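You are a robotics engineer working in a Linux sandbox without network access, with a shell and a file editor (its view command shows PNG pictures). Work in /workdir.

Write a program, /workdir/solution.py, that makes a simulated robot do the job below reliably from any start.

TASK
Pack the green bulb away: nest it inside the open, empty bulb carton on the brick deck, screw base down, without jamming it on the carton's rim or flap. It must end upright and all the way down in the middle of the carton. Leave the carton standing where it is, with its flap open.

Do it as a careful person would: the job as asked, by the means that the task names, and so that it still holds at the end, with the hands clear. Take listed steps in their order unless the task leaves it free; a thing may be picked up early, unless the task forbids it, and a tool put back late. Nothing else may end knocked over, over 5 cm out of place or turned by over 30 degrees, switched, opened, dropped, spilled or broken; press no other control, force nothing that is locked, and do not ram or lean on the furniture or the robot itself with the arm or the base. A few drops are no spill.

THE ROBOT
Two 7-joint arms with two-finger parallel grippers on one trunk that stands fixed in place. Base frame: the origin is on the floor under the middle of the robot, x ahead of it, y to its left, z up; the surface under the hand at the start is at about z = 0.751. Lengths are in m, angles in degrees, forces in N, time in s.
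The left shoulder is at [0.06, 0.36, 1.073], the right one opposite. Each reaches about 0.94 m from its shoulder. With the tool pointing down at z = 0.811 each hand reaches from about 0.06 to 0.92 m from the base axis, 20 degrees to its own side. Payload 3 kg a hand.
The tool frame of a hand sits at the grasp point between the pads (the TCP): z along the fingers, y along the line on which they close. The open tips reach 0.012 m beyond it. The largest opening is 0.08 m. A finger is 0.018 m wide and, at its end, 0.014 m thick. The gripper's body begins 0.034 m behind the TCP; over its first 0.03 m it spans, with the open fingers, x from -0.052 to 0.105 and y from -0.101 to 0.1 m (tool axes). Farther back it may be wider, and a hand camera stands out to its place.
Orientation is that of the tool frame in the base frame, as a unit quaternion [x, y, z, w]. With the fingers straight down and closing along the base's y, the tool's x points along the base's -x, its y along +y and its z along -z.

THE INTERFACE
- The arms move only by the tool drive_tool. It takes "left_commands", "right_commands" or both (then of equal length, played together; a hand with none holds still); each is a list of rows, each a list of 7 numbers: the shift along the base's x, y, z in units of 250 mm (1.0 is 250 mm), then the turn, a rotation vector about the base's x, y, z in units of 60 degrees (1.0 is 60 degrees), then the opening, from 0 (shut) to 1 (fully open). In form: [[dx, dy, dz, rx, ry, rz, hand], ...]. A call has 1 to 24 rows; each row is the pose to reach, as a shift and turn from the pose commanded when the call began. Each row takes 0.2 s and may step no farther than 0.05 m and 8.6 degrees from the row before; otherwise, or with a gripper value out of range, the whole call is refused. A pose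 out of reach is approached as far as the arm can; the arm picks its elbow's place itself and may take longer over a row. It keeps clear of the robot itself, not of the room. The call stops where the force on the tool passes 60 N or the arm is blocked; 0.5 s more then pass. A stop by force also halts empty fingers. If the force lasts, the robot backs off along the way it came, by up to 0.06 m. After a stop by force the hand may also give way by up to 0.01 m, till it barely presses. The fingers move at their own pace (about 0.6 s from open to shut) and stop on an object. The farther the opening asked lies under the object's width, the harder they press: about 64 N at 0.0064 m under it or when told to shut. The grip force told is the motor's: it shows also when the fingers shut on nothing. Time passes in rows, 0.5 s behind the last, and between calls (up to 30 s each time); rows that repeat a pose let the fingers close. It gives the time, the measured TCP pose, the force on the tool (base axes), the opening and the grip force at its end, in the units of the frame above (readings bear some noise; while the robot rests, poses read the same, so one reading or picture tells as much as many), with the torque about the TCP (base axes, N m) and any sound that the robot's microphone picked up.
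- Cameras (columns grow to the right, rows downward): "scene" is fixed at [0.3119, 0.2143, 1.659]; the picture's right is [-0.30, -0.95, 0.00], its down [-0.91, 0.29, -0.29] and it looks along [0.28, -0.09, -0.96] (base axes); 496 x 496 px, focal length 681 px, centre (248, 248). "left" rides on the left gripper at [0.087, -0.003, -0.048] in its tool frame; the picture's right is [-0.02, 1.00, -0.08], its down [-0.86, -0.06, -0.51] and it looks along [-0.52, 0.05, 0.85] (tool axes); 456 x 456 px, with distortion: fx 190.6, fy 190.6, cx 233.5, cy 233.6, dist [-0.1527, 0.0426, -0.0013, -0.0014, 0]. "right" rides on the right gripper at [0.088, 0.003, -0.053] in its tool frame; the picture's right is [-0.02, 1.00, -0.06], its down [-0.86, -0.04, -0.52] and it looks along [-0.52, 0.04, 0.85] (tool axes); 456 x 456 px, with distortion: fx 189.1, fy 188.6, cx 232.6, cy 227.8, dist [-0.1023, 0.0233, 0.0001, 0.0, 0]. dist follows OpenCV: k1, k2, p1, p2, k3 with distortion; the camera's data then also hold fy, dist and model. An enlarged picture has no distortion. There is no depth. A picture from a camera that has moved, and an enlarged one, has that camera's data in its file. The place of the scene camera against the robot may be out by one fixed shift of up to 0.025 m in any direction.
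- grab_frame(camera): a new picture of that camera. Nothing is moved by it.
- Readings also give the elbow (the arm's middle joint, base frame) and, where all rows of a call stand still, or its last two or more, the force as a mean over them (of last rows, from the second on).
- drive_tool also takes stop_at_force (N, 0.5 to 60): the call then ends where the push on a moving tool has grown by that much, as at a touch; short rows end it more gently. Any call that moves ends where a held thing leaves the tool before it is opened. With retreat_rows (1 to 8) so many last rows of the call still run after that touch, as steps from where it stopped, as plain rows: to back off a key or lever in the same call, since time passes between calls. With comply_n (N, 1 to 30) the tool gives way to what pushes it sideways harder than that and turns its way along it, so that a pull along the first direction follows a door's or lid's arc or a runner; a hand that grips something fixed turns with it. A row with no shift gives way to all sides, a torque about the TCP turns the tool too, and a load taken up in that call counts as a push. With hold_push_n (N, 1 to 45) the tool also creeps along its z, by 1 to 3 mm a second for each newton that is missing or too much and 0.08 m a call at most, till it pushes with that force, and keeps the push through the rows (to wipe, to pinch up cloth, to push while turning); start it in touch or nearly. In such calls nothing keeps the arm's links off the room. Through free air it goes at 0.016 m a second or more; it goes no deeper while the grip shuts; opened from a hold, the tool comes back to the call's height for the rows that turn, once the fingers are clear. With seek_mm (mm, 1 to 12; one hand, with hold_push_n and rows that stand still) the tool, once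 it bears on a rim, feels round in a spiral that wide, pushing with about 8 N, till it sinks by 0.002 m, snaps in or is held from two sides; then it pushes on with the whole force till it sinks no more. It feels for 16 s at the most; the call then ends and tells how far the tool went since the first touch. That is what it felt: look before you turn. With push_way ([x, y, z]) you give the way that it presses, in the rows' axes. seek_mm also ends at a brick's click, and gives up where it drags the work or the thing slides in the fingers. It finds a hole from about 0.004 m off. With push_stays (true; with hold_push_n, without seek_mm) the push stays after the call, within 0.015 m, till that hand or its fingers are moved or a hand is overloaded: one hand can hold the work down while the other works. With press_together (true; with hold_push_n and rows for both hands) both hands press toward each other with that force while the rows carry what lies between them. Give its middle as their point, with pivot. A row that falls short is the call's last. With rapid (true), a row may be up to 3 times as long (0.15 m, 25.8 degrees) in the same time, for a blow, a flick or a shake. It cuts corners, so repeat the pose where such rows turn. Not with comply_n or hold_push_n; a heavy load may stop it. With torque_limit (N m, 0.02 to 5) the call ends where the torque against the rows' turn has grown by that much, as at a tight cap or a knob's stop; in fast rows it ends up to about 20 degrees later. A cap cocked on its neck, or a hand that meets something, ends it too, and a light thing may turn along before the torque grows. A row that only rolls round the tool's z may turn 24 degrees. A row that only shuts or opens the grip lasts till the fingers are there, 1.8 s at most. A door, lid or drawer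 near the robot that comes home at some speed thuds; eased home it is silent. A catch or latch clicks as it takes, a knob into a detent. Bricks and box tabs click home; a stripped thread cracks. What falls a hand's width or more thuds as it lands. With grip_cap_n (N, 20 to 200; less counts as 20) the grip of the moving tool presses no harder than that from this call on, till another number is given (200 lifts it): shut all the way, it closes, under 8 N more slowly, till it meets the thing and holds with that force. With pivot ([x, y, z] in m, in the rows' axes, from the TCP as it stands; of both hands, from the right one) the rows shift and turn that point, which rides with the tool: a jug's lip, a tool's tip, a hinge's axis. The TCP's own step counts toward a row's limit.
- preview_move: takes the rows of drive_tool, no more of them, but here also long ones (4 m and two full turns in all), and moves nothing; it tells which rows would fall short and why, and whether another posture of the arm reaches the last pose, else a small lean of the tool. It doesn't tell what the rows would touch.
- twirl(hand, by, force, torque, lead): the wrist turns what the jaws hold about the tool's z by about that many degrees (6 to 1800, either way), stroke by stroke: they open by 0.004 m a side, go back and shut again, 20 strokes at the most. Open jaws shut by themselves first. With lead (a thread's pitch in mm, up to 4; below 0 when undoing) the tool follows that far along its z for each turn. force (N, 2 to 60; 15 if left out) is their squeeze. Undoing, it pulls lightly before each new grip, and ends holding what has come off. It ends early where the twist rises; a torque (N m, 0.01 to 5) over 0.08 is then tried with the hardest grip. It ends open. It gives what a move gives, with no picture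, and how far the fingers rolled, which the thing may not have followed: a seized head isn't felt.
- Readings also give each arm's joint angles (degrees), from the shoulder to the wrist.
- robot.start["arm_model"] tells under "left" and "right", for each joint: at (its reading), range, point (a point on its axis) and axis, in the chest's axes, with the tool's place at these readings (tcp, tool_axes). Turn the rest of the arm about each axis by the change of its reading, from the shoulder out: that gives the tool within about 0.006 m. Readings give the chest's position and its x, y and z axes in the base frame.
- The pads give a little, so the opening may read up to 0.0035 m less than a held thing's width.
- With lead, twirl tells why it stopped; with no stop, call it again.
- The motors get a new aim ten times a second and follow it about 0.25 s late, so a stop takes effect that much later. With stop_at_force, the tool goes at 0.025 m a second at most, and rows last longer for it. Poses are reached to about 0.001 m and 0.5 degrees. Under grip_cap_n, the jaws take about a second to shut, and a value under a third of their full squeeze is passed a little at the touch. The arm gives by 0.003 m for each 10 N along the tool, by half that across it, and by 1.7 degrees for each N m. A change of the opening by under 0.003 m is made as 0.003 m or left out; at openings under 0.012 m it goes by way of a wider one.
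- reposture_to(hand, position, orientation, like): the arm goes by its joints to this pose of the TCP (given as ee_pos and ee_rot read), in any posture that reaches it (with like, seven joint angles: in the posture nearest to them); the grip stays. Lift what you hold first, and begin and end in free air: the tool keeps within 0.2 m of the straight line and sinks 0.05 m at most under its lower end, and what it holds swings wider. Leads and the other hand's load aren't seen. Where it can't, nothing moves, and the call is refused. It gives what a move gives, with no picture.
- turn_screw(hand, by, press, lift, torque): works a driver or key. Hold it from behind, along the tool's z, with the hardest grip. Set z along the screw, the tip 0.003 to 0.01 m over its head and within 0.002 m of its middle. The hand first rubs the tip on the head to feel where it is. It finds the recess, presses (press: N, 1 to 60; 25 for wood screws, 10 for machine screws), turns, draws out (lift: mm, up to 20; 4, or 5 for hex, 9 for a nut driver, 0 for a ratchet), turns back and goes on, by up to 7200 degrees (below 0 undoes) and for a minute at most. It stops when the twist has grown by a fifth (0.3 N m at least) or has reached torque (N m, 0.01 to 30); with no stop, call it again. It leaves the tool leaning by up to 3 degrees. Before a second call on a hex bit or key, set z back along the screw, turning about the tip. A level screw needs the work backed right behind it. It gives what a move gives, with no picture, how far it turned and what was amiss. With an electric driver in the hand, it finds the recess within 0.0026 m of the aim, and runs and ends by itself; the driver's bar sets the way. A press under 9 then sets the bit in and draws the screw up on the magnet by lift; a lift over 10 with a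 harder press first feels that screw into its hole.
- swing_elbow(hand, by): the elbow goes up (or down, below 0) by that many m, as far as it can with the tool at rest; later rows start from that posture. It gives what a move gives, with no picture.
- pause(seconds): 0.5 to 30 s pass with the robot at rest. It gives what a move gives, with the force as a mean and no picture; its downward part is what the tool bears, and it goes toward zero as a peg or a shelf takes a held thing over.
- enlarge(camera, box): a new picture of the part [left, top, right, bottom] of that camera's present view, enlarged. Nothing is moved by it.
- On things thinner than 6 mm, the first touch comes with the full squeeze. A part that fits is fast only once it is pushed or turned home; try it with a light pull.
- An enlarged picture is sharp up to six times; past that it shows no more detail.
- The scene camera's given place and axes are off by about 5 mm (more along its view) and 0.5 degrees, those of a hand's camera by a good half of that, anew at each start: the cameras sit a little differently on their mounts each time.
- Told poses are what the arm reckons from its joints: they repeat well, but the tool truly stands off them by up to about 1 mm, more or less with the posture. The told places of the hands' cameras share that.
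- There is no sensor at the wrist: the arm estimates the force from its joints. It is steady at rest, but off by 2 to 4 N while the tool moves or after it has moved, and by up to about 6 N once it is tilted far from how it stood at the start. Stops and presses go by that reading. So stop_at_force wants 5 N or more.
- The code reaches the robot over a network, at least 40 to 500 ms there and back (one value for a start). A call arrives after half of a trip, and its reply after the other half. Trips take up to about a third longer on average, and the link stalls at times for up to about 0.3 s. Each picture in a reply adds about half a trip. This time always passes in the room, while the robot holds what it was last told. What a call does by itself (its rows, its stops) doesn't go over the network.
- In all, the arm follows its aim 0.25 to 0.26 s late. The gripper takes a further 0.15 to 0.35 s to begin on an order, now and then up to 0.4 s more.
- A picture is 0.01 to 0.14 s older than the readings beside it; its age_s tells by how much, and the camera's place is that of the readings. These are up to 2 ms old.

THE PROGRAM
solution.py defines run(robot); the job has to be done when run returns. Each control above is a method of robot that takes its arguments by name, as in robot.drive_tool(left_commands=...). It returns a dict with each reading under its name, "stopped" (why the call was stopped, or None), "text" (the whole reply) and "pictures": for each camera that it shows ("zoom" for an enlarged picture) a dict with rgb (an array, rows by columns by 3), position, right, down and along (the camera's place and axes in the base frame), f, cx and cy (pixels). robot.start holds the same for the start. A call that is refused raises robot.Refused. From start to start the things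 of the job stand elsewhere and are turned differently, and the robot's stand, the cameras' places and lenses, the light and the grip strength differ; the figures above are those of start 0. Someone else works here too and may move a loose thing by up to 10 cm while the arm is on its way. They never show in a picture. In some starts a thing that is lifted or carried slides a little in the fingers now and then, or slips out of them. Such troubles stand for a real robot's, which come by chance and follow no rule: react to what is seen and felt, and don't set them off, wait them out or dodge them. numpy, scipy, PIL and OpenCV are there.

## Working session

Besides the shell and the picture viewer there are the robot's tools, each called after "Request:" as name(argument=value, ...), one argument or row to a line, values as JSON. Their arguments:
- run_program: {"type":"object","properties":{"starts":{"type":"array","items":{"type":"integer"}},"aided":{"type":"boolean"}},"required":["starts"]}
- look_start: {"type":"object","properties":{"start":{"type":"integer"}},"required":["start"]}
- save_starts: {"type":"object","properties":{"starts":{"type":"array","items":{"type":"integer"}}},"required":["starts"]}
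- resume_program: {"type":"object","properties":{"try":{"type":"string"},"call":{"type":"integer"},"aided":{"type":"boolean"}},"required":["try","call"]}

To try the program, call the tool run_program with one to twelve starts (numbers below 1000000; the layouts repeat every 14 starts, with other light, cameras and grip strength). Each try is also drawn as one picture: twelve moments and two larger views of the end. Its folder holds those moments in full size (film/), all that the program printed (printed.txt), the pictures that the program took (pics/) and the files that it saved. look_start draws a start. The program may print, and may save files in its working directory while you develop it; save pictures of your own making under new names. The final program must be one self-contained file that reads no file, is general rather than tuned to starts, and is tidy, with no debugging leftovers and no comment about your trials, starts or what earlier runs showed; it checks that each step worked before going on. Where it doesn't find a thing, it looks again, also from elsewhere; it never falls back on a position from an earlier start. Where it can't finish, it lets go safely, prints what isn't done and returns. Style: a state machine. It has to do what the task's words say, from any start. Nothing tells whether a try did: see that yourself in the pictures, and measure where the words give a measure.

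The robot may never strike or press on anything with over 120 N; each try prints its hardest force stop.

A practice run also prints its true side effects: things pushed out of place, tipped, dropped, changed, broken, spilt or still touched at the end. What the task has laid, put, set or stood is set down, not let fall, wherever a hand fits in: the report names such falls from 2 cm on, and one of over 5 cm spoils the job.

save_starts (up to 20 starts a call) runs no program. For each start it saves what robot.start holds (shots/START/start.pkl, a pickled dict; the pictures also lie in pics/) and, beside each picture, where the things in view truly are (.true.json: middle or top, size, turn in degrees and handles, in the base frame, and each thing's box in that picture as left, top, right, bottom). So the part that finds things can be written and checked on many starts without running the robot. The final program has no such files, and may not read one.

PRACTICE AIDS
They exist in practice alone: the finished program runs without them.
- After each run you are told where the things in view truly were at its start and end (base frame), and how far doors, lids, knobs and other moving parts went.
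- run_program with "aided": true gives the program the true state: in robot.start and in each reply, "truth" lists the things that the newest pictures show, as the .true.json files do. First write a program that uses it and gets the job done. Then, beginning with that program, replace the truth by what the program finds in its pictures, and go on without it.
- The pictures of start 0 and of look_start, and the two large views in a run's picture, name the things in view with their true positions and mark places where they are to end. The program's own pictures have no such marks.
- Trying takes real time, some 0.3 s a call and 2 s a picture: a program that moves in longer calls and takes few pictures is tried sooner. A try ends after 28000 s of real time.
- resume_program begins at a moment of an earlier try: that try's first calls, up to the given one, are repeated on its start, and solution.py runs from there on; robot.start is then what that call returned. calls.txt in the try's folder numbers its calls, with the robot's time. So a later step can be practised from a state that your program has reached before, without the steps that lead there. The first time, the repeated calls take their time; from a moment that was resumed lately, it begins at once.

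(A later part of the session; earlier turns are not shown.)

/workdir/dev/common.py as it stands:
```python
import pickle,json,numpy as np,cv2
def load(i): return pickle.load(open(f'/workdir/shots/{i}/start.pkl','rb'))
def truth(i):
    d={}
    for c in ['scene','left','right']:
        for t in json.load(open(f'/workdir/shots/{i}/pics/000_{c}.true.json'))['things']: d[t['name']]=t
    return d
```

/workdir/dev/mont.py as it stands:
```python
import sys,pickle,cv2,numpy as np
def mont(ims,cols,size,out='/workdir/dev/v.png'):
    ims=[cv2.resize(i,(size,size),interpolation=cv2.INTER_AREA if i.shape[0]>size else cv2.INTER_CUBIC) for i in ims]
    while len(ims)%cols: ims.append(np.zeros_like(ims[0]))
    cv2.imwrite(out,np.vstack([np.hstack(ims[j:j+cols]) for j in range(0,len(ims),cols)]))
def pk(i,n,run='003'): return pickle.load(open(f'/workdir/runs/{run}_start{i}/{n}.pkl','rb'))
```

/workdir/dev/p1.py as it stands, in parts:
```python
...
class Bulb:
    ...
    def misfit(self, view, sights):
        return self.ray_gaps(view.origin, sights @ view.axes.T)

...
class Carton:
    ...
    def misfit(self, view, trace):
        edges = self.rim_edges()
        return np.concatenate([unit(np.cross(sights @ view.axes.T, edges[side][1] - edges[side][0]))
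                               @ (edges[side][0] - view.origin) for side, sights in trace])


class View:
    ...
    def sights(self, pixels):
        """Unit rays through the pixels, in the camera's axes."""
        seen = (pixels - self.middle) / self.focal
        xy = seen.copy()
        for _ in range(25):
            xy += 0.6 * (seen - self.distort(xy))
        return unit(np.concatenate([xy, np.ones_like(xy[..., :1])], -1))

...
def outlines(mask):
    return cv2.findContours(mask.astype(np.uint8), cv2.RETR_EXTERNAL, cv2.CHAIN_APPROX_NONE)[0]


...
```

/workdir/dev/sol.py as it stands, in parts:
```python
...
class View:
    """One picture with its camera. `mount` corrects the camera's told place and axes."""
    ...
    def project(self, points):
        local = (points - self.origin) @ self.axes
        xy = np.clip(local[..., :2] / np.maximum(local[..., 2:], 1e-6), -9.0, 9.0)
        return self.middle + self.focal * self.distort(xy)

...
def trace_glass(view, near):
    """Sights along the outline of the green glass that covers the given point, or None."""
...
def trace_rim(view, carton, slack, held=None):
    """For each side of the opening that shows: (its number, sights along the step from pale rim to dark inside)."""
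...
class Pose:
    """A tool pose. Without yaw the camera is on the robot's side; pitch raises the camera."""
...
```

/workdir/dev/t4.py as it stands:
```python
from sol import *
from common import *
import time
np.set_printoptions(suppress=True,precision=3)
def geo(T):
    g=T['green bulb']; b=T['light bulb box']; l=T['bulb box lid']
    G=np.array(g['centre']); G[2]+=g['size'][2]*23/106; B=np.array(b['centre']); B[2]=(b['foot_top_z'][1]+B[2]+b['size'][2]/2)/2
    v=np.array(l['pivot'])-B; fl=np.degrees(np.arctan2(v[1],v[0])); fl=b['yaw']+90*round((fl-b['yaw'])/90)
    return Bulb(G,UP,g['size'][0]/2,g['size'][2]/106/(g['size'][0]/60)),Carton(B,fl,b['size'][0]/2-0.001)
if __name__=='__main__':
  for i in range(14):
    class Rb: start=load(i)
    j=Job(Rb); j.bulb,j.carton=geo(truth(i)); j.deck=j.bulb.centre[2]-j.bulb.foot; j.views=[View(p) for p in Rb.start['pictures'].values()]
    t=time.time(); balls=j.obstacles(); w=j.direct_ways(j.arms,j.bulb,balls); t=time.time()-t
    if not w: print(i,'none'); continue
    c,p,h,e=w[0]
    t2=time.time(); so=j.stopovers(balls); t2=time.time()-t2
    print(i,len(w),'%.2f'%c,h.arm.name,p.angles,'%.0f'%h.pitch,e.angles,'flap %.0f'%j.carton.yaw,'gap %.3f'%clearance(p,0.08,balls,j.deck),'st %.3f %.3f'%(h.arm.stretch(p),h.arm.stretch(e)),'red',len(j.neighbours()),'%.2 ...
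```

```bash
cd /workdir; cut -c1-260 runs/006_start7/log.txt
```

```text
   0.0 STATE find_bulb
   0.0    #1 grab_frame {'camera': 'left'}
   0.0    #2 grab_frame {'camera': 'right'}
   0.0    #3 grab_frame {'camera': 'scene'}
   0.0   -> MEASURE_BULB cpu 0.1 [ 0.5704 -0.2645  0.6915]
   0.0 STATE measure_bulb
   3.9    #4 left 13 [0.4196, 0.5506, 0.9584] [-0. -0.  0.] [0.0, -0.5, -1.3] 0.0799 G [0.563, -0.247, 0.693] rel [-144.5 -797.3  265.7] tilt 0 B [0.787, 0.139] 
   5.7    #5 right 6 [0.5802, -0.263, 0.9514] [11.  0. -0.] [-1.0, 0.8, 1.0] 0.0799 G [0.563, -0.247, 0.693] rel [ 13.4  19.4 258.4] tilt 0 B [0.787, 0.139] 
   5.7    #6 grab_frame {'camera': 'right'}
   7.4    #7 right 4 [0.6177, -0.2312, 0.909] [13.  5.  0.] [-0.5, -1.1, 0.9] 0.0799 G [0.563, -0.247, 0.693] rel [ 38.4  -3.5 220. ] tilt 0 B [0.787, 0.139] 
   8.8    #8 right 4 [0.6178, -0.2323, 0.8345] [13.  5.  0.] [-0.4, -1.5, 1.5] 0.0799 G [0.563, -0.247, 0.693] rel [ 44.   -2.4 145.9] tilt 0 B [0.787, 0.139] 
   8.8    #9 enlarge {'camera': 'right', 'box': [172, 125, 287, 240]}
   8.8       fit Bulb d [-8.3 -5.8 36.4] q [1.] tilt 0.0
  10.6    #10 right 4 [0.6185, -0.2326, 0.9093] [13.  5.  0.] [-1.0, 0.3, -0.8] 0.0799 G [0.563, -0.247, 0.693] rel [ 38.4  -2.  220.4] tilt 0 B [0.787, 0.139] 
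  13.6    #11 right 12 [0.5532, -0.2724, 0.9085] [ 72. -20.  -0.] [1.3, -0.6, -0.1] 0.0799 G [0.563, -0.247, 0.693] rel [ 48.7  -1.  211.7] tilt 0 B [0.787, 0.139] 
  14.9    #12 right 3 [0.5534, -0.2734, 0.8767] [ 72. -20.   0.] [0.4, -0.6, 0.7] 0.0799 G [0.563, -0.247, 0.693] rel [ 35.   -1.1 182.5] tilt 0 B [0.787, 0.139] 
  14.9    #13 enlarge {'camera': 'right', 'box': [173, 126, 287, 240]}
  14.9       fit Bulb d [-0. -0.  0.] q [1.] tilt 0.0
  16.4    #14 right 3 [0.5532, -0.2734, 0.9087] [ 72. -20.   0.] [0.6, -1.3, -2.2] 0.0799 G [0.563, -0.247, 0.693] rel [ 45.6  -1.3 212.7] tilt 0 B [0.787, 0.139] 
  21.1    #15 right 20 [0.5437, -0.2306, 0.909] [-47. -20.   0.] [-1.2, -1.0, 0.4] 0.0799 G [0.563, -0.247, 0.693] rel [ 51.8   2.5 211.2] tilt 0 B [0.787, 0.139] 
  22.3    #16 right 3 [0.5443, -0.2296, 0.8772] [-48. -20.  -0.] [-1.8, 0.3, 1.2] 0.0799 G [0.563, -0.247, 0.693] rel [ 38.9   2.5 181.8] tilt 0 B [0.787, 0.139] 
  22.3    #17 enlarge {'camera': 'right', 'box': [172, 125, 286, 239]}
  22.3       fit Bulb d [-0.  0.  0.] q [1.] tilt 0.0
  22.3       fit Bulb d [1.7 1.4 7.4] q [1.   0.94 0.99] tilt 0.0
  22.3       fit Bulb d [0.  0.  0.1] q [1.   1.   0.99] tilt 0.0
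  22.3   -> FIND_CARTON cpu 0.2 (Bulb(centre=array([ 0.5628, -0.2475,  0.7133]), axis=array([0., 0., 1.]), radius=np.float64(0.028517967146671257), stretch=np.float64(0.8803828055407608)), array([ 0.0015,  0.0017,  0.0034,  0.0008, -0.0034, -0.0004]))
  22.3 STATE find_carton
  22.3    #18 grab_frame {'camera': 'left'}
  22.3    #19 grab_frame {'camera': 'right'}
  22.3    #20 grab_frame {'camera': 'scene'}
  22.3       cartons [(0.18, [0.746, 0.176], 50.0), (0.17, [0.746, 0.176], 140.0), (0.11, [0.746, 0.176], 320.0)]
  22.3       cartons [(0.02, [0.738, -0.396], 15.0), (0.02, [0.722, -0.124], 295.0), (0.01, [0.446, -0.296], 260.0)]
  22.3       cartons [(0.26, [0.792, 0.156], 145.0), (0.09, [0.792, 0.156], 325.0), (0.03, [0.792, 0.156], 235.0)]
  22.3       cartons [(0.35, [0.782, 0.14], 140.0), (0.16, [0.782, 0.14], 320.0), (0.14, [0.782, 0.14], 50.0)]
  22.3       cartons [(0.24, [0.79, 0.144], 140.0), (0.09, [0.79, 0.144], 320.0), (0.08, [0.79, 0.144], 230.0)]
  22.3   -> MEASURE_CARTON cpu 2.6 Carton(centre=array([0.782 , 0.14  , 0.7455]), yaw=np.float64(140.0), half=np.float64(0.030229045175471533))
  22.3 STATE measure_carton
  28.7    #21 right 11 [0.4203, -0.5512, 0.9585] [-0.  0.  0.] [-0.9, 1.9, -0.2] 0.0799 G [0.563, -0.247, 0.693] rel [-142.1  304.   266.1] tilt 0 B [0.787, 0.139] 
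  32.5    #22 left 16 [0.8026, 0.1806, 0.9129] [50.  3. -4.] [-0.4, 1.0, 1.2] 0.0799 G [0.563, -0.247, 0.693] rel [467.3 -76.5 253.7] tilt 0 B [0.787, 0.139] 
  32.5    #23 grab_frame {'camera': 'left'}
  32.5       cartons [(0.39, [0.784, 0.138], 140.0), (0.15, [0.784, 0.138], 320.0), (0.14, [0.784, 0.138], 50.0)]
  34.1    #24 left 3 [0.8055, 0.1797, 0.9121] [50.  4. -4.] [0.0, 0.3, 0.7] 0.0799 G [0.563, -0.247, 0.693] rel [467.8 -73.9 254.1] tilt 0 B [0.787, 0.139] 
  34.1    #25 enlarge {'camera': 'left', 'box': [195, 117, 306, 228]}
  36.2    #26 left 6 [0.7653, 0.1211, 0.9181] [ 43. -20.  -0.] [1.4, -1.7, -1.2] 0.0799 G [0.563, -0.247, 0.693] rel [ 451.2 -133.3   75.7] tilt 0 B [0.787, 0.139] 
  36.2    #27 enlarge {'camera': 'left', 'box': [195, 117, 305, 228]}
  41.1    #28 left 20 [0.7785, 0.163, 0.9162] [-77. -20.   0.] [-0.6, -0.9, -0.4] 0.0799 G [0.563, -0.247, 0.693] rel [-252.  -303.6  329.7] tilt 0 B [0.787, 0.139] 
  41.1    #29 enlarge {'camera': 'left', 'box': [194, 118, 305, 229]}
  41.1       fit Carton d [1.2 0.4 0. ] q [1.] [4]
  41.1       fit Carton d [1.5 1.6 1.9] q [1. 1. 1.] [4, 4, 4]
  41.1       fit Carton d [ 0. -0. -0.] q [1. 1. 1.] [4, 4, 4]
  41.1   -> PLAN cpu 0.4 (Carton(centre=array([0.7868, 0.1399, 0.7473]), yaw=np.float64(142.8410126243974), half=np.float64(0.02928435377446606)), array([-0.0003,  0.0019,  0.0011, -0.0016, -0.0001,  0.0004]))
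  41.1 STATE plan
  41.1    #30 preview every row is in reach
  41.1   -> APPROACH cpu 0.1 ('left', Pose(place=array([ 0.5611, -0.2471,  0.7232]), yaw=np.float64(-195.00000000000003), pitch=10, roll=0.0), True, 'gap', np.float64(0.03975066628493772), [[0.598, -0.401, 0.713, 0.029]])
  41.1 STATE approach
  46.4    #31 left 20 [0.5405, -0.2426, 0.8424] [165.  10.   0.] [-1.1, 0.5, -1.1] 0.0799 G [0.563, -0.247, 0.693] rel [ -3.6  -1.7 151.1] tilt 0 B [0.787, 0.139] 
  46.4    #32 enlarge {'camera': 'left', 'box': [186, 157, 307, 277]}
  46.4       fit Bulb d [-0.7  1.8 -4.1] q [1.] tilt 0.0
  50.3    #33 left 6 [0.5536, -0.2446, 0.7673] [165.  10.   0.] [1.2, -0.4, -1.7] 0.0799 G [0.563, -0.247, 0.693] rel [-3.4 -0.2 74.9] tilt 0 B [0.787, 0.139] 
  50.3    #34 enlarge {'camera': 'left', 'box': [160, 179, 334, 353]}
  50.3       fit Bulb d [-0.6  1.9 -2. ] q [0.94] tilt 0.0
  53.0    #35 left 5 [0.561, -0.247, 0.7229] [165.  10.   0.] [0.5, -0.4, 0.1] 0.0799 G [0.563, -0.247, 0.693] rel [-3.3 -0.6 29.8] tilt 0 B [0.787, 0.139] 
  53.0    #36 enlarge {'camera': 'left', 'box': [123, 206, 365, 449]}
  53.0       fit Bulb d [-1.   1.6 -2. ] q [0.78] tilt 0.0
  53.0   -> GRIP cpu 0.1 
  53.0 STATE grip
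  55.7    #37 left 4 [0.5615, -0.2468, 0.7233] [165.  10.   0.] [0.3, -0.8, 0.0] 0.0535 G [0.563, -0.248, 0.693] rel [-3.6  0.7 30.1] tilt 0 B [0.787, 0.139] 
  55.7    #38 enlarge {'camera': 'left', 'box': [125, 207, 365, 447]}
  55.7       fit Bulb d [-1.6  0.2 -2. ] q [0.7] tilt 5.3
  57.8    #39 left 6 [0.5614, -0.2477, 0.7373] [165.  10.   0.] [-0.5, -0.7, -1.4] 0.0535 G [0.563, -0.249, 0.707] rel [-3.5  0.8 30.2] tilt 0 B [0.787, 0.139] 
  57.8   -> CARRY cpu 0.0 
  57.8 STATE carry
  60.3    #40 left 9 [0.5611, -0.2467, 0.8766] [165.  10.   0.] [0.4, -1.5, -1.7] 0.0535 G [0.562, -0.248, 0.846] rel [-4.2  0.9 30.3] tilt 0 B [0.787, 0.139] 
  65.4    #41 left 22 [0.7563, 0.0898, 0.8761] [159.  10.  -0.] [0.4, -0.5, -1.4] 0.0535 G [0.758, 0.088, 0.846] rel [-3.   1.2 30. ] tilt 1 B [0.787, 0.139] 
  67.1    #42 left 5 [0.7862, 0.1405, 0.8758] [158.  10.  -0.] [1.1, -1.1, -1.4] 0.0535 G [0.788, 0.139, 0.845] rel [-3.1  0.8 30.7] tilt 0 B [0.787, 0.139] 
  67.1   -> NEST cpu 0.1 
  67.1 STATE nest
  67.1    #43 enlarge {'camera': 'left', 'box': [123, 184, 366, 427]}
  67.1       fit Carton d [0.2 0.2 0. ] q [0.78] [3]
  67.1       fit Bulb d [-1.8  0.1 -1.6] q [0.63] tilt 6.3
  70.1    #44 left 10 [0.7851, 0.1399, 0.8365] [158.  10.  -0.] [0.4, -0.4, -0.1] 0.0535 G [0.787, 0.138, 0.806] rel [-2.9  1.1 30.5] tilt 0 B [0.787, 0.139] 
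  70.1    #45 enlarge {'camera': 'left', 'box': [126, 189, 363, 427]}
  70.1       fit Carton d [-0.   0.2  0. ] q [0.89] [3]
  70.1       fit Bulb d [-0.9  0.5 -1.4] q [0.66] tilt 5.5
  73.2    #46 left 11 [0.7857, 0.1411, 0.7949] [158.  11.   0.] [0.3, 0.0, -0.6] 0.0535 G [0.788, 0.139, 0.765] rel [-2.6  1.1 29.9] tilt 1 B [0.787, 0.139] 
  73.2    #47 enlarge {'camera': 'left', 'box': [131, 201, 357, 427]}
  73.2       fit Carton d [0.2 0.1 0. ] q [1.] [3]
  73.2       fit Bulb d [-0.9  0.7 -1.6] q [0.71] tilt 5.9
  75.9    #48 left 9 [0.7857, 0.1412, 0.7623] [158.  10.   0.] [0.9, -0.6, 0.0] 0.0535 G [0.787, 0.139, 0.732] rel [-3.2  1.5 30.2] tilt 0 B [0.787, 0.139] 
  75.9   -> RELEASE cpu 0.2 
  75.9 STATE release
  77.8    #49 left 4 [0.7857, 0.1413, 0.7623] [158.  10.   0.] [0.8, -0.5, 0.4] 0.0605 G [0.788, 0.14, 0.694] rel [-9.2  0.3 67.7] tilt 0 B [0.787, 0.139] 
  79.6    #50 left 6 [0.7855, 0.141, 0.8222] [158.  10.   0.] [-0.4, -0.6, -2.2] 0.0605 G [0.788, 0.14, 0.694] rel [-19.5  -0.1 126.7] tilt 0 B [0.787, 0.139] 
  81.5    #51 left 4 [0.7854, 0.1409, 0.8222] [158.  10.   0.] [-0.3, -0.5, -2.2] 0.0799 G [0.788, 0.14, 0.694] rel [-19.4  -0.2 126.7] tilt 0 B [0.787, 0.139] 
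  81.5   -> VERIFY cpu 0.0 
  81.5 STATE verify
  82.8    #52 left 3 [0.785, 0.1411, 0.8323] [158.  10.   0.] [0.2, -1.1, -1.9] 0.0799 G [0.788, 0.14, 0.694] rel [-20.7  -0.2 136.8] tilt 0 B [0.787, 0.139] 
  84.4    #53 left 5 [0.7267, 0.159, 0.9085] [163.  10.   0.] [0.9, 0.0, -0.3] 0.0799 G [0.788, 0.14, 0.694] rel [ 26.9  -0.1 222.3] tilt 0 B [0.787, 0.139] 
  84.4    #54 enlarge {'camera': 'left', 'box': [195, 118, 306, 229]}
  84.4       fit Carton d [-0.7  0.2  0. ] q [0.75] [4]
  84.4       fit Bulb d [ -2.7   0.4 -17.1] q [0.59] tilt 0.0
  87.3    #55 left 10 [0.7335, 0.1057, 0.9089] [-147.   10.   -0.] [0.9, 0.8, 0.7] 0.0799 G [0.788, 0.14, 0.694] rel [ 25.7   1.7 222.9] tilt 0 B [0.787, 0.139] 
  87.3    #56 enlarge {'camera': 'left', 'box': [196, 118, 306, 229]}
  87.3       fit Carton d [-0.4 -0.2  0. ] q [0.75] [4]
  87.3       fit Bulb d [ -1.7  -1.5 -17.1] q [0.53] tilt 0.0
  92.6    #57 left 22 [0.7784, 0.1654, 0.9087] [-10.  10.   0.] [0.1, -1.3, -1.3] 0.0799 G [0.788, 0.14, 0.694] rel [-51.3 -24.2 208.9] tilt 0 B [0.787, 0.139] 
  96.1    #58 left 14 [0.8054, 0.2013, 0.9091] [73. 10.  0.] [-0.7, -0.8, -0.8] 0.0799 G [0.788, 0.14, 0.694] rel [ 25.3  -1.8 222.9] tilt 0 B [0.787, 0.139] 
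  96.1    #59 enlarge {'camera': 'left', 'box': [194, 118, 305, 229]}
  96.1       fit Carton d [0.2 0.7 0. ] q [0.75] [4]
  96.1       fit Bulb d [ -1.1   1.2 -14.5] q [0.67] tilt 0.0
  96.1   -> GIVE_UP cpu 0.2 
  96.1 STATE give_up
  97.6    #60 left 3 [0.8055, 0.2015, 0.909] [73. 10.  0.] [-0.7, -0.8, -0.8] 0.0799 G [0.788, 0.14, 0.694] rel [ 25.5  -1.8 222.8] tilt 0 B [0.787, 0.139] 
  97.6   -> None cpu 0.0 
```

```bash
cd /workdir/dev; cat > t5.py <<'EOF'
from sol import *
from t4 import geo
from mont import mont
import pickle,re,sys,glob
def pics(run,state,kind='enlarge'):
    cur=None; out=[]
    for l in open(f'/workdir/runs/{run}/log.txt'):
        m=re.search(r'STATE (\w+)',l)
        if m: cur=m.group(1)
        m=re.search(r"#(\d+) %s \{'camera': '(\w+)'"%kind,l)
        if m and cur==state:
            p,T,A=pickle.load(open(f'/workdir/runs/{run}/p{int(m.group(1)):03d}.pkl','rb')); a=A.get(m.group(2))
            out.append((View(p,a[2] if a else None),T,Pose(a[0],*a[1]) if a else None))
    return out
def measured(run):
    t=open(f'/workdir/runs/{run}/log.txt').read(); array=np.array
    b=eval(re.findall(r'\((Bulb\(.*\)), array',t)[0]); c=eval(re.findall(r'\((Carton\(.*\)), array',t)[0]); return b,c
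def dots(im,v,s,col):
    for u in v.project(v.origin+s@v.axes.T): cv2.circle(im,(int(u[0]+.5),int(u[1]+.5)),1,col,-1)
if __name__=='__main__':
    ims=[]
    for i in (0,1,3,7,8,11):
        run=f'006_start{i}'; b,c=measured(run)
        for v,T,pose in pics(run,'verify')[:1]:
            g,ct=geo(T); im=np.uint8(v.rgb[:,:,::-1]).copy(); s=trace_glass(v,g.centre); dots(im,v,s,(0,255,255))
            for _,r in trace_rim(v,c,0.006): dots(im,v,r,(0,0,255))
            u=v.project(g.centre); cv2.circle(im,(int(u[0]+.5),int(u[1]+.5)),int(v.focal[0]*g.radius/np.linalg.norm(g.centre-v.origin)),(255,0,255),1)
            ims.append(im)
    mont(ims,3,456)
EOF
python3 t5.py; cd ..; for i in 0 1 3 8 11; do echo == $i; grep -A200 'STATE measure_bulb' runs/006_start$i/log.txt | grep -E 'fit|cartons|Bulb\(|Carton\(|EXTRA' | grep -v 'q \[1.\] tilt 0.0$' | cut -c8-200; done
```

```text
== 0
      fit Bulb d [  2.4  -0.8 -14.6] q [1. 1. 1.] tilt 0.0
      fit Bulb d [ 0.  0. -0.] q [1. 1. 1.] tilt 0.0
  -> FIND_CARTON cpu 0.2 (Bulb(centre=array([0.5868, 0.1197, 0.8256]), axis=array([0., 0., 1.]), radius=np.float64(0.032197366495918964), stretch=np.float64(0.9335240912797385)), array([ 0.0001
      cartons [(0.04, [0.78, 0.02], 120.0), (0.03, [0.864, 0.082], 190.0), (0.03, [0.864, 0.082], 100.0)]
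      cartons [(0.05, [0.756, -0.236], 120.0), (0.04, [0.764, -0.588], 185.0), (0.03, [0.764, -0.588], 5.0)]
      cartons [(0.04, [0.558, 0.238], 10.0), (0.03, [0.54, 0.228], 20.0), (0.02, [0.54, 0.228], 200.0)]
      cartons [(0.21, [0.592, 0.254], 10.0), (0.07, [0.574, 0.252], 15.0), (0.05, [0.572, 0.266], 10.0)]
      cartons [(0.41, [0.592, 0.262], 15.0), (0.07, [0.884, -0.096], 255.0), (0.07, [0.8, -0.092], 295.0)]
  -> MEASURE_CARTON cpu 2.6 Carton(centre=array([0.592, 0.262, 0.864]), yaw=np.float64(15.0), half=np.float64(0.034129208485674106))
      cartons [(0.43, [0.59, 0.258], 15.0), (0.16, [0.59, 0.258], 285.0), (0.15, [0.59, 0.258], 195.0)]
      fit Carton d [1.5 0.5 0. ] q [1.] [4]
      fit Carton d [-0.2  0.6  0.2] q [1.   0.77 1.  ] [4, 4, 4]
      fit Carton d [ 0. -0. -0.] q [1. 1. 1.] [4, 4, 4]
  -> PLAN cpu 0.3 (Carton(centre=array([0.5913, 0.2591, 0.8643]), yaw=np.float64(13.205365885731693), half=np.float64(0.03384893817479817)), array([ 0.0001,  0.0002,  0.0001, -0.0004, -0.0004, 
      fit Bulb d [-0.6  0.8  1.8] q [0.92] tilt 0.0
      fit Bulb d [-1.   1.2  1.9] q [0.73] tilt 0.0
      fit Bulb d [-0.5  0.4  2. ] q [0.72] tilt 11.2
      fit Carton d [0.9 0.4 0. ] q [1.] [3]
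      fit Bulb d [0.3 0.5 1.2] q [0.52] tilt 3.7
      fit Carton d [-0.2  0.   0. ] q [1.] [3]
      fit Bulb d [ 0.8  0.4 -0.2] q [0.52] tilt 5.0
      fit Carton d [0.2 0.1 0. ] q [1.] [3]
      fit Bulb d [0.2 0.4 0.8] q [0.48] tilt 2.4
      fit Carton d [ 1.8 -0.1  0. ] q [0.52] [4]
      fit Bulb d [ 1.7 -2.6 -6.4] q [0.91] tilt 0.0
      fit Carton d [-1.5 -0.4  0. ] q [0.86] [4]
      fit Bulb d [ 0.  -1.9 -5.1] q [0.94] tilt 0.0
== 1
      fit Bulb d [ 1.3  2.9 -7.5] q [1.   0.9  0.93] tilt 0.0
      fit Bulb d [-0.  0.  0.] q [1.   0.9  0.93] tilt 0.0
  -> FIND_CARTON cpu 0.2 (Bulb(centre=array([ 0.7426, -0.2808,  0.8491]), axis=array([0., 0., 1.]), radius=np.float64(0.03101309244628819), stretch=np.float64(0.9503692731882567)), array([ 0.00
      cartons [(0.07, [0.788, 0.188], 125.0), (0.05, [0.552, 0.694], 95.0), (0.04, [0.788, 0.188], 305.0)]
      cartons [(0.03, [0.896, -0.308], 185.0), (0.02, [0.896, -0.308], 5.0), (0.02, [0.902, -0.328], 115.0)]
      cartons [(0.07, [0.572, -0.048], 305.0), (0.06, [0.572, -0.048], 35.0), (0.06, [0.572, -0.048], 125.0)]
      cartons [(0.47, [0.64, 0.13], 260.0), (0.15, [0.64, 0.13], 350.0), (0.1, [0.64, 0.13], 80.0)]
      cartons [(0.35, [0.638, 0.122], 260.0), (0.06, [0.812, -0.028], 130.0), (0.03, [0.902, -0.384], 195.0)]
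  -> MEASURE_CARTON cpu 2.6 Carton(centre=array([0.64  , 0.13  , 0.8868]), yaw=np.float64(260.0), half=np.float64(0.03287387799306548))
      cartons [(0.51, [0.644, 0.13], 260.0), (0.18, [0.644, 0.13], 350.0), (0.17, [0.644, 0.13], 80.0)]
      fit Carton d [-2. -1.  0.] q [0.75] [4]
      fit Carton d [ 0.8 -1.5  1.3] q [0.75 1.   1.  ] [4, 4, 4]
      fit Carton d [ 0.1 -0.   0. ] q [0.75 1.   1.  ] [4, 4, 4]
  -> PLAN cpu 0.3 (Carton(centre=array([0.6429, 0.1275, 0.8882]), yaw=np.float64(259.5729077372719), half=np.float64(0.03258353788556568)), array([ 0.0025,  0.0004,  0.001 ,  0.001 ,  0.0015, -
      fit Bulb d [ 0.8 -1.5 -0.5] q [0.99] tilt 0.0
      fit Bulb d [ 0.3 -1.7 -1.9] q [0.92] tilt 0.0
      fit Bulb d [-0.7 -1.6 -4.9] q [0.58] tilt 0.0
      fit Bulb d [ 0.3 -1.3 -3.8] q [0.56] tilt 3.8
      fit Carton d [ 0.8 -0.   0. ] q [1.] [4]
      fit Bulb d [1.  0.3 0.3] q [0.87] tilt 2.4
      fit Carton d [0.6 0.1 0. ] q [1.] [4]
      fit Bulb d [ 1.5  0.1 -3.8] q [0.9] tilt 1.0
      fit Carton d [0.7 0.  0. ] q [0.88] [3]
      fit Bulb d [ 1.8  0.1 -3.6] q [0.83] tilt 3.4
      fit Carton d [-1.6 -0.6  0. ] q [1.] [4]
      fit Bulb d [-1.1 -0.2 -8.9] q [0.48] tilt 0.0
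== 3
      fit Bulb d [ 4.8 -0.7 -6.5] q [1.   0.92 0.91] tilt 0.0
      fit Bulb d [ 0.  -0.  -0.1] q [1.   0.92 0.91] tilt 0.0
  -> FIND_CARTON cpu 0.2 (Bulb(centre=array([ 0.7189, -0.0472,  0.9189]), axis=array([0., 0., 1.]), radius=np.float64(0.030960195061685434), stretch=np.float64(1.030552841949424)), array([-0.00
      cartons [(0.22, [0.758, 0.166], 345.0), (0.1, [0.602, 0.69], 100.0), (0.04, [0.758, 0.166], 75.0)]
      cartons [(0.03, [0.886, 0.092], 95.0), (0.03, [0.76, 0.068], 30.0), (0.02, [0.886, 0.092], 185.0)]
      cartons [(0.14, [0.772, 0.15], 345.0), (0.14, [0.792, 0.222], 345.0), (0.1, [0.792, 0.222], 255.0)]
      cartons [(0.29, [0.76, 0.164], 345.0), (0.08, [0.76, 0.164], 75.0), (0.04, [0.876, 0.704], 30.0)]
      cartons [(0.21, [0.76, 0.164], 345.0), (0.12, [0.76, 0.164], 75.0), (0.05, [0.752, 0.142], 340.0)]
  -> MEASURE_CARTON cpu 2.6 Carton(centre=array([0.76  , 0.164 , 0.9598]), yaw=np.float64(345.0), half=np.float64(0.032817806765386565))
      cartons [(0.46, [0.768, 0.166], 345.0), (0.2, [0.768, 0.166], 165.0), (0.15, [0.768, 0.166], 75.0)]
      fit Carton d [0.5 2.2 0. ] q [1.] [4]
      fit Carton d [-1.7 -2.8 -0.3] q [1. 1. 1.] [4, 4, 2]
      fit Carton d [ 0.1 -0.5 -0.3] q [1. 1. 1.] [4, 4, 4]
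  -> PLAN cpu 0.4 (Carton(centre=array([0.7668, 0.1648, 0.9592]), yaw=np.float64(343.62370635235317), half=np.float64(0.03309482989836932)), array([-0.0007,  0.0028,  0.0018, -0.0015, -0.0003, 
      fit Bulb d [-2.6  0.4  0.7] q [0.87] tilt 0.0
      fit Bulb d [-2.1  0.3 -1.5] q [0.81] tilt 0.0
      fit Bulb d [-1.9  1.1 -1.6] q [0.69] tilt 2.7
      fit Carton d [ 0.3 -0.4  0. ] q [0.67] [3]
      fit Bulb d [-2.   2.1 -1. ] q [0.69] tilt 8.6
      fit Carton d [-0.3  0.5  0. ] q [1.] [3]
      fit Bulb d [-2.2  1.6 -1.6] q [0.64] tilt 5.0
      fit Carton d [ 0.4 -0.   0. ] q [1.] [3]
      fit Bulb d [-2.1  1.8 -1.1] q [0.66] tilt 6.3
      fit Carton d [-1.2  0.2  0. ] q [0.75] [4]
      fit Bulb d [ 2.  -1.1 -4. ] q [0.74] tilt 0.0
== 8
      fit Bulb d [ 0.4 -1.3  8.5] q [1.   0.89 0.9 ] tilt 0.0
      fit Bulb d [-0. -0. -0.] q [1.   0.89 0.9 ] tilt 0.0
  -> FIND_CARTON cpu 0.2 (Bulb(centre=array([ 0.6847, -0.0336,  0.8616]), axis=array([0., 0., 1.]), radius=np.float64(0.028461744579238706), stretch=np.float64(1.0317597004509402)), array([-0.0
      cartons [(0.09, [0.626, 0.636], 265.0), (0.07, [0.638, 0.634], 265.0), (0.06, [0.614, 0.52], 85.0)]
      cartons [(0.38, [0.668, 0.064], 0.0), (0.07, [0.668, 0.064], 180.0), (0.05, [0.814, -0.008], 185.0)]
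      cartons [(0.47, [0.66, 0.074], 0.0), (0.04, [0.342, 0.036], 340.0), (0.03, [0.686, 0.076], 5.0)]
      cartons [(0.24, [0.664, 0.056], 0.0), (0.08, [0.634, 0.474], 90.0), (0.07, [0.766, -0.044], 300.0)]
      cartons [(0.37, [0.666, 0.066], 0.0), (0.07, [0.666, 0.066], 180.0), (0.07, [0.788, -0.154], 120.0)]
  -> MEASURE_CARTON cpu 2.9 Carton(centre=array([0.66  , 0.074 , 0.8992]), yaw=np.float64(0.0), half=np.float64(0.03016944925399303))
      cartons [(0.48, [0.666, 0.066], 0.0), (0.23, [0.666, 0.066], 180.0), (0.22, [0.666, 0.066], 90.0)]
      fit Carton d [ 1.3 -1.6  0. ] q [1.] [4]
      fit Carton d [-0.2 -0.1  0.5] q [1. 1. 1.] [4, 4, 4]
      fit Carton d [ 0.  0. -0.] q [1. 1. 1.] [4, 4, 4]
  -> PLAN cpu 0.3 (Carton(centre=array([0.6671, 0.0644, 0.8997]), yaw=np.float64(-1.4560597236458412), half=np.float64(0.029954834634382248)), array([-0.0017,  0.0012,  0.0022,  0.0008,  0.0035
      fit Bulb d [-0.  -0.8  0.3] q [0.97] tilt 0.0
      fit Bulb d [ 0.2 -0.3 -0.7] q [0.9] tilt 0.0
      fit Bulb d [ 0.2 -0.7 -1.1] q [0.78] tilt 0.0
      fit Bulb d [ 0.3 -1.1 -0.9] q [0.66] tilt 1.0
      fit Carton d [ 0.2 -0.1  0. ] q [0.67] [3]
      fit Bulb d [-1.1  0.2 -1.7] q [0.56] tilt 3.7
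      fit Carton d [-0.4 -0.2  0. ] q [0.67] [3]
      fit Bulb d [-0.8  0.2 -2.1] q [0.54] tilt 4.3
      fit Carton d [-0.3  0.1  0. ] q [1.] [3]
      fit Bulb d [-1.2  0.2 -2.4] q [0.57] tilt 2.5
      fit Carton d [0.6 0.2 0. ] q [1.] [4]
      fit Bulb d [ 1.4  0.3 -4. ] q [0.88] tilt 0.0
== 11
      fit Bulb d [-4.4  1.5  5.2] q [1.   0.92 0.97] tilt 0.0
      fit Bulb d [0.  0.  0.1] q [1.   0.93 0.97] tilt 0.0
  -> FIND_CARTON cpu 0.2 (Bulb(centre=array([0.6776, 0.0999, 0.7771]), axis=array([0., 0., 1.]), radius=np.float64(0.029175227598952688), stretch=np.float64(0.9488514527006927)), array([-0.0005
      cartons [(0.03, [0.73, 0.202], 20.0), (0.03, [0.736, 0.152], 0.0), (0.03, [0.73, 0.202], 290.0)]
      cartons [(0.05, [0.746, -0.164], 125.0), (0.05, [0.786, -0.476], 195.0), (0.04, [0.84, -0.09], 110.0)]
      cartons [(0.04, [0.56, 0.296], 5.0), (0.03, [0.872, 0.006], 125.0), (0.02, [0.738, 0.302], 205.0)]
      cartons [(0.07, [0.732, 0.204], 285.0), (0.06, [0.732, 0.204], 15.0), (0.04, [0.726, 0.222], 15.0)]
      cartons [(0.07, [0.722, 0.202], 20.0), (0.06, [0.754, -0.026], 125.0), (0.04, [0.588, 0.444], 270.0)]
      cartons [(0.16, [0.726, 0.204], 15.0), (0.14, [0.726, 0.204], 285.0), (0.06, [0.622, 0.51], 180.0)]
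      cartons [(0.33, [0.722, 0.212], 15.0), (0.15, [0.722, 0.212], 105.0), (0.12, [0.722, 0.212], 285.0)]
  -> MEASURE_CARTON cpu 3.6 Carton(centre=array([0.722 , 0.212 , 0.8125]), yaw=np.float64(15.0), half=np.float64(0.030925741254889852))
      cartons [(0.33, [0.728, 0.204], 20.0), (0.15, [0.728, 0.204], 110.0), (0.14, [0.728, 0.204], 290.0)]
      fit Carton d [0.8 1.1 0. ] q [1.] [4]
      fit Carton d [-0.2 -0.1 -0.2] q [1. 1. 1.] [4, 4, 4]
      fit Carton d [-0. -0.  0.] q [1. 1. 1.] [4, 4, 4]
  -> PLAN cpu 0.3 (Carton(centre=array([0.7286, 0.205 , 0.8123]), yaw=np.float64(17.07179889206274), half=np.float64(0.03054758962395814)), array([-0.0005, -0.0032, -0.0009,  0.0031,  0.0005, -
      fit Bulb d [-0.3 -0.3  2. ] q [0.91] tilt 0.0
      fit Bulb d [0.6 0.6 0.5] q [0.77] tilt 0.0
      fit Bulb d [-0.4  0.2  1.2] q [0.63] tilt 3.3
      fit Carton d [0.1 0.2 0. ] q [0.79] [3]
      fit Bulb d [0.1 0.2 0.7] q [0.56] tilt 5.9
      fit Carton d [ 0.4 -0.2  0. ] q [0.67] [3]
      fit Bulb d [ 0.4 -0.1  0.6] q [0.52] tilt 6.0
      fit Carton d [0.8 0.3 0. ] q [1.] [3]
      fit Bulb d [0.6 0.2 0.2] q [0.49] tilt 1.4
      fit Carton d [-1.4 -0.4  0. ] q [0.75] [4]
      fit Bulb d [ 0.  -1.8 -7.5] q [0.64] tilt 0.0
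```

View /workdir/dev/v.png

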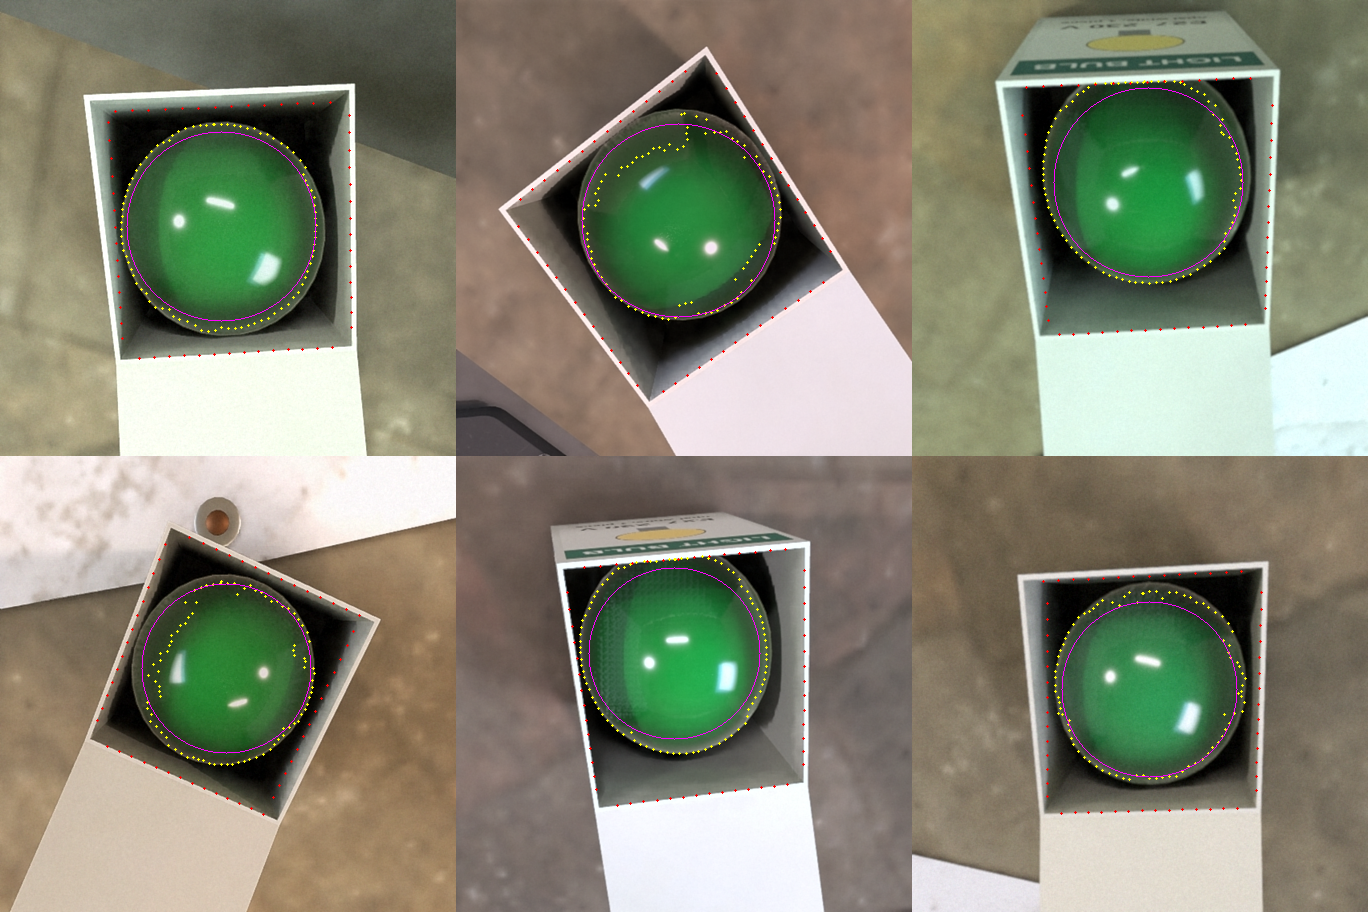

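```bash
cd /workdir/dev; cat > t6.py <<'EOF'
from t5 import *
ims=[]
for i in (0,1,3,7,8,11):
    run=f'006_start{i}'; b,c=measured(run)
    for v,T,pose in pics(run,'grip')[:1]+pics(run,'nest')[:1]:
        g,ct=geo(T); im=np.uint8(v.rgb[:,:,::-1]).copy(); s=trace_glass(v,g.centre); dots(im,v,s,(0,255,255))
        px=np.stack(np.meshgrid(np.arange(456.),np.arange(456.)),-1).reshape(-1,2)
        m=(g.misfit(v,v.sights(px))<0).reshape(456,456)
        for u in outlines(m)[0][::8,0]: cv2.circle(im,tuple(map(int,u)),1,(255,0,255),-1)
        ims.append(im)
mont(ims,4,456)
EOF
python3 t6.py
```

```text
(no output)
```

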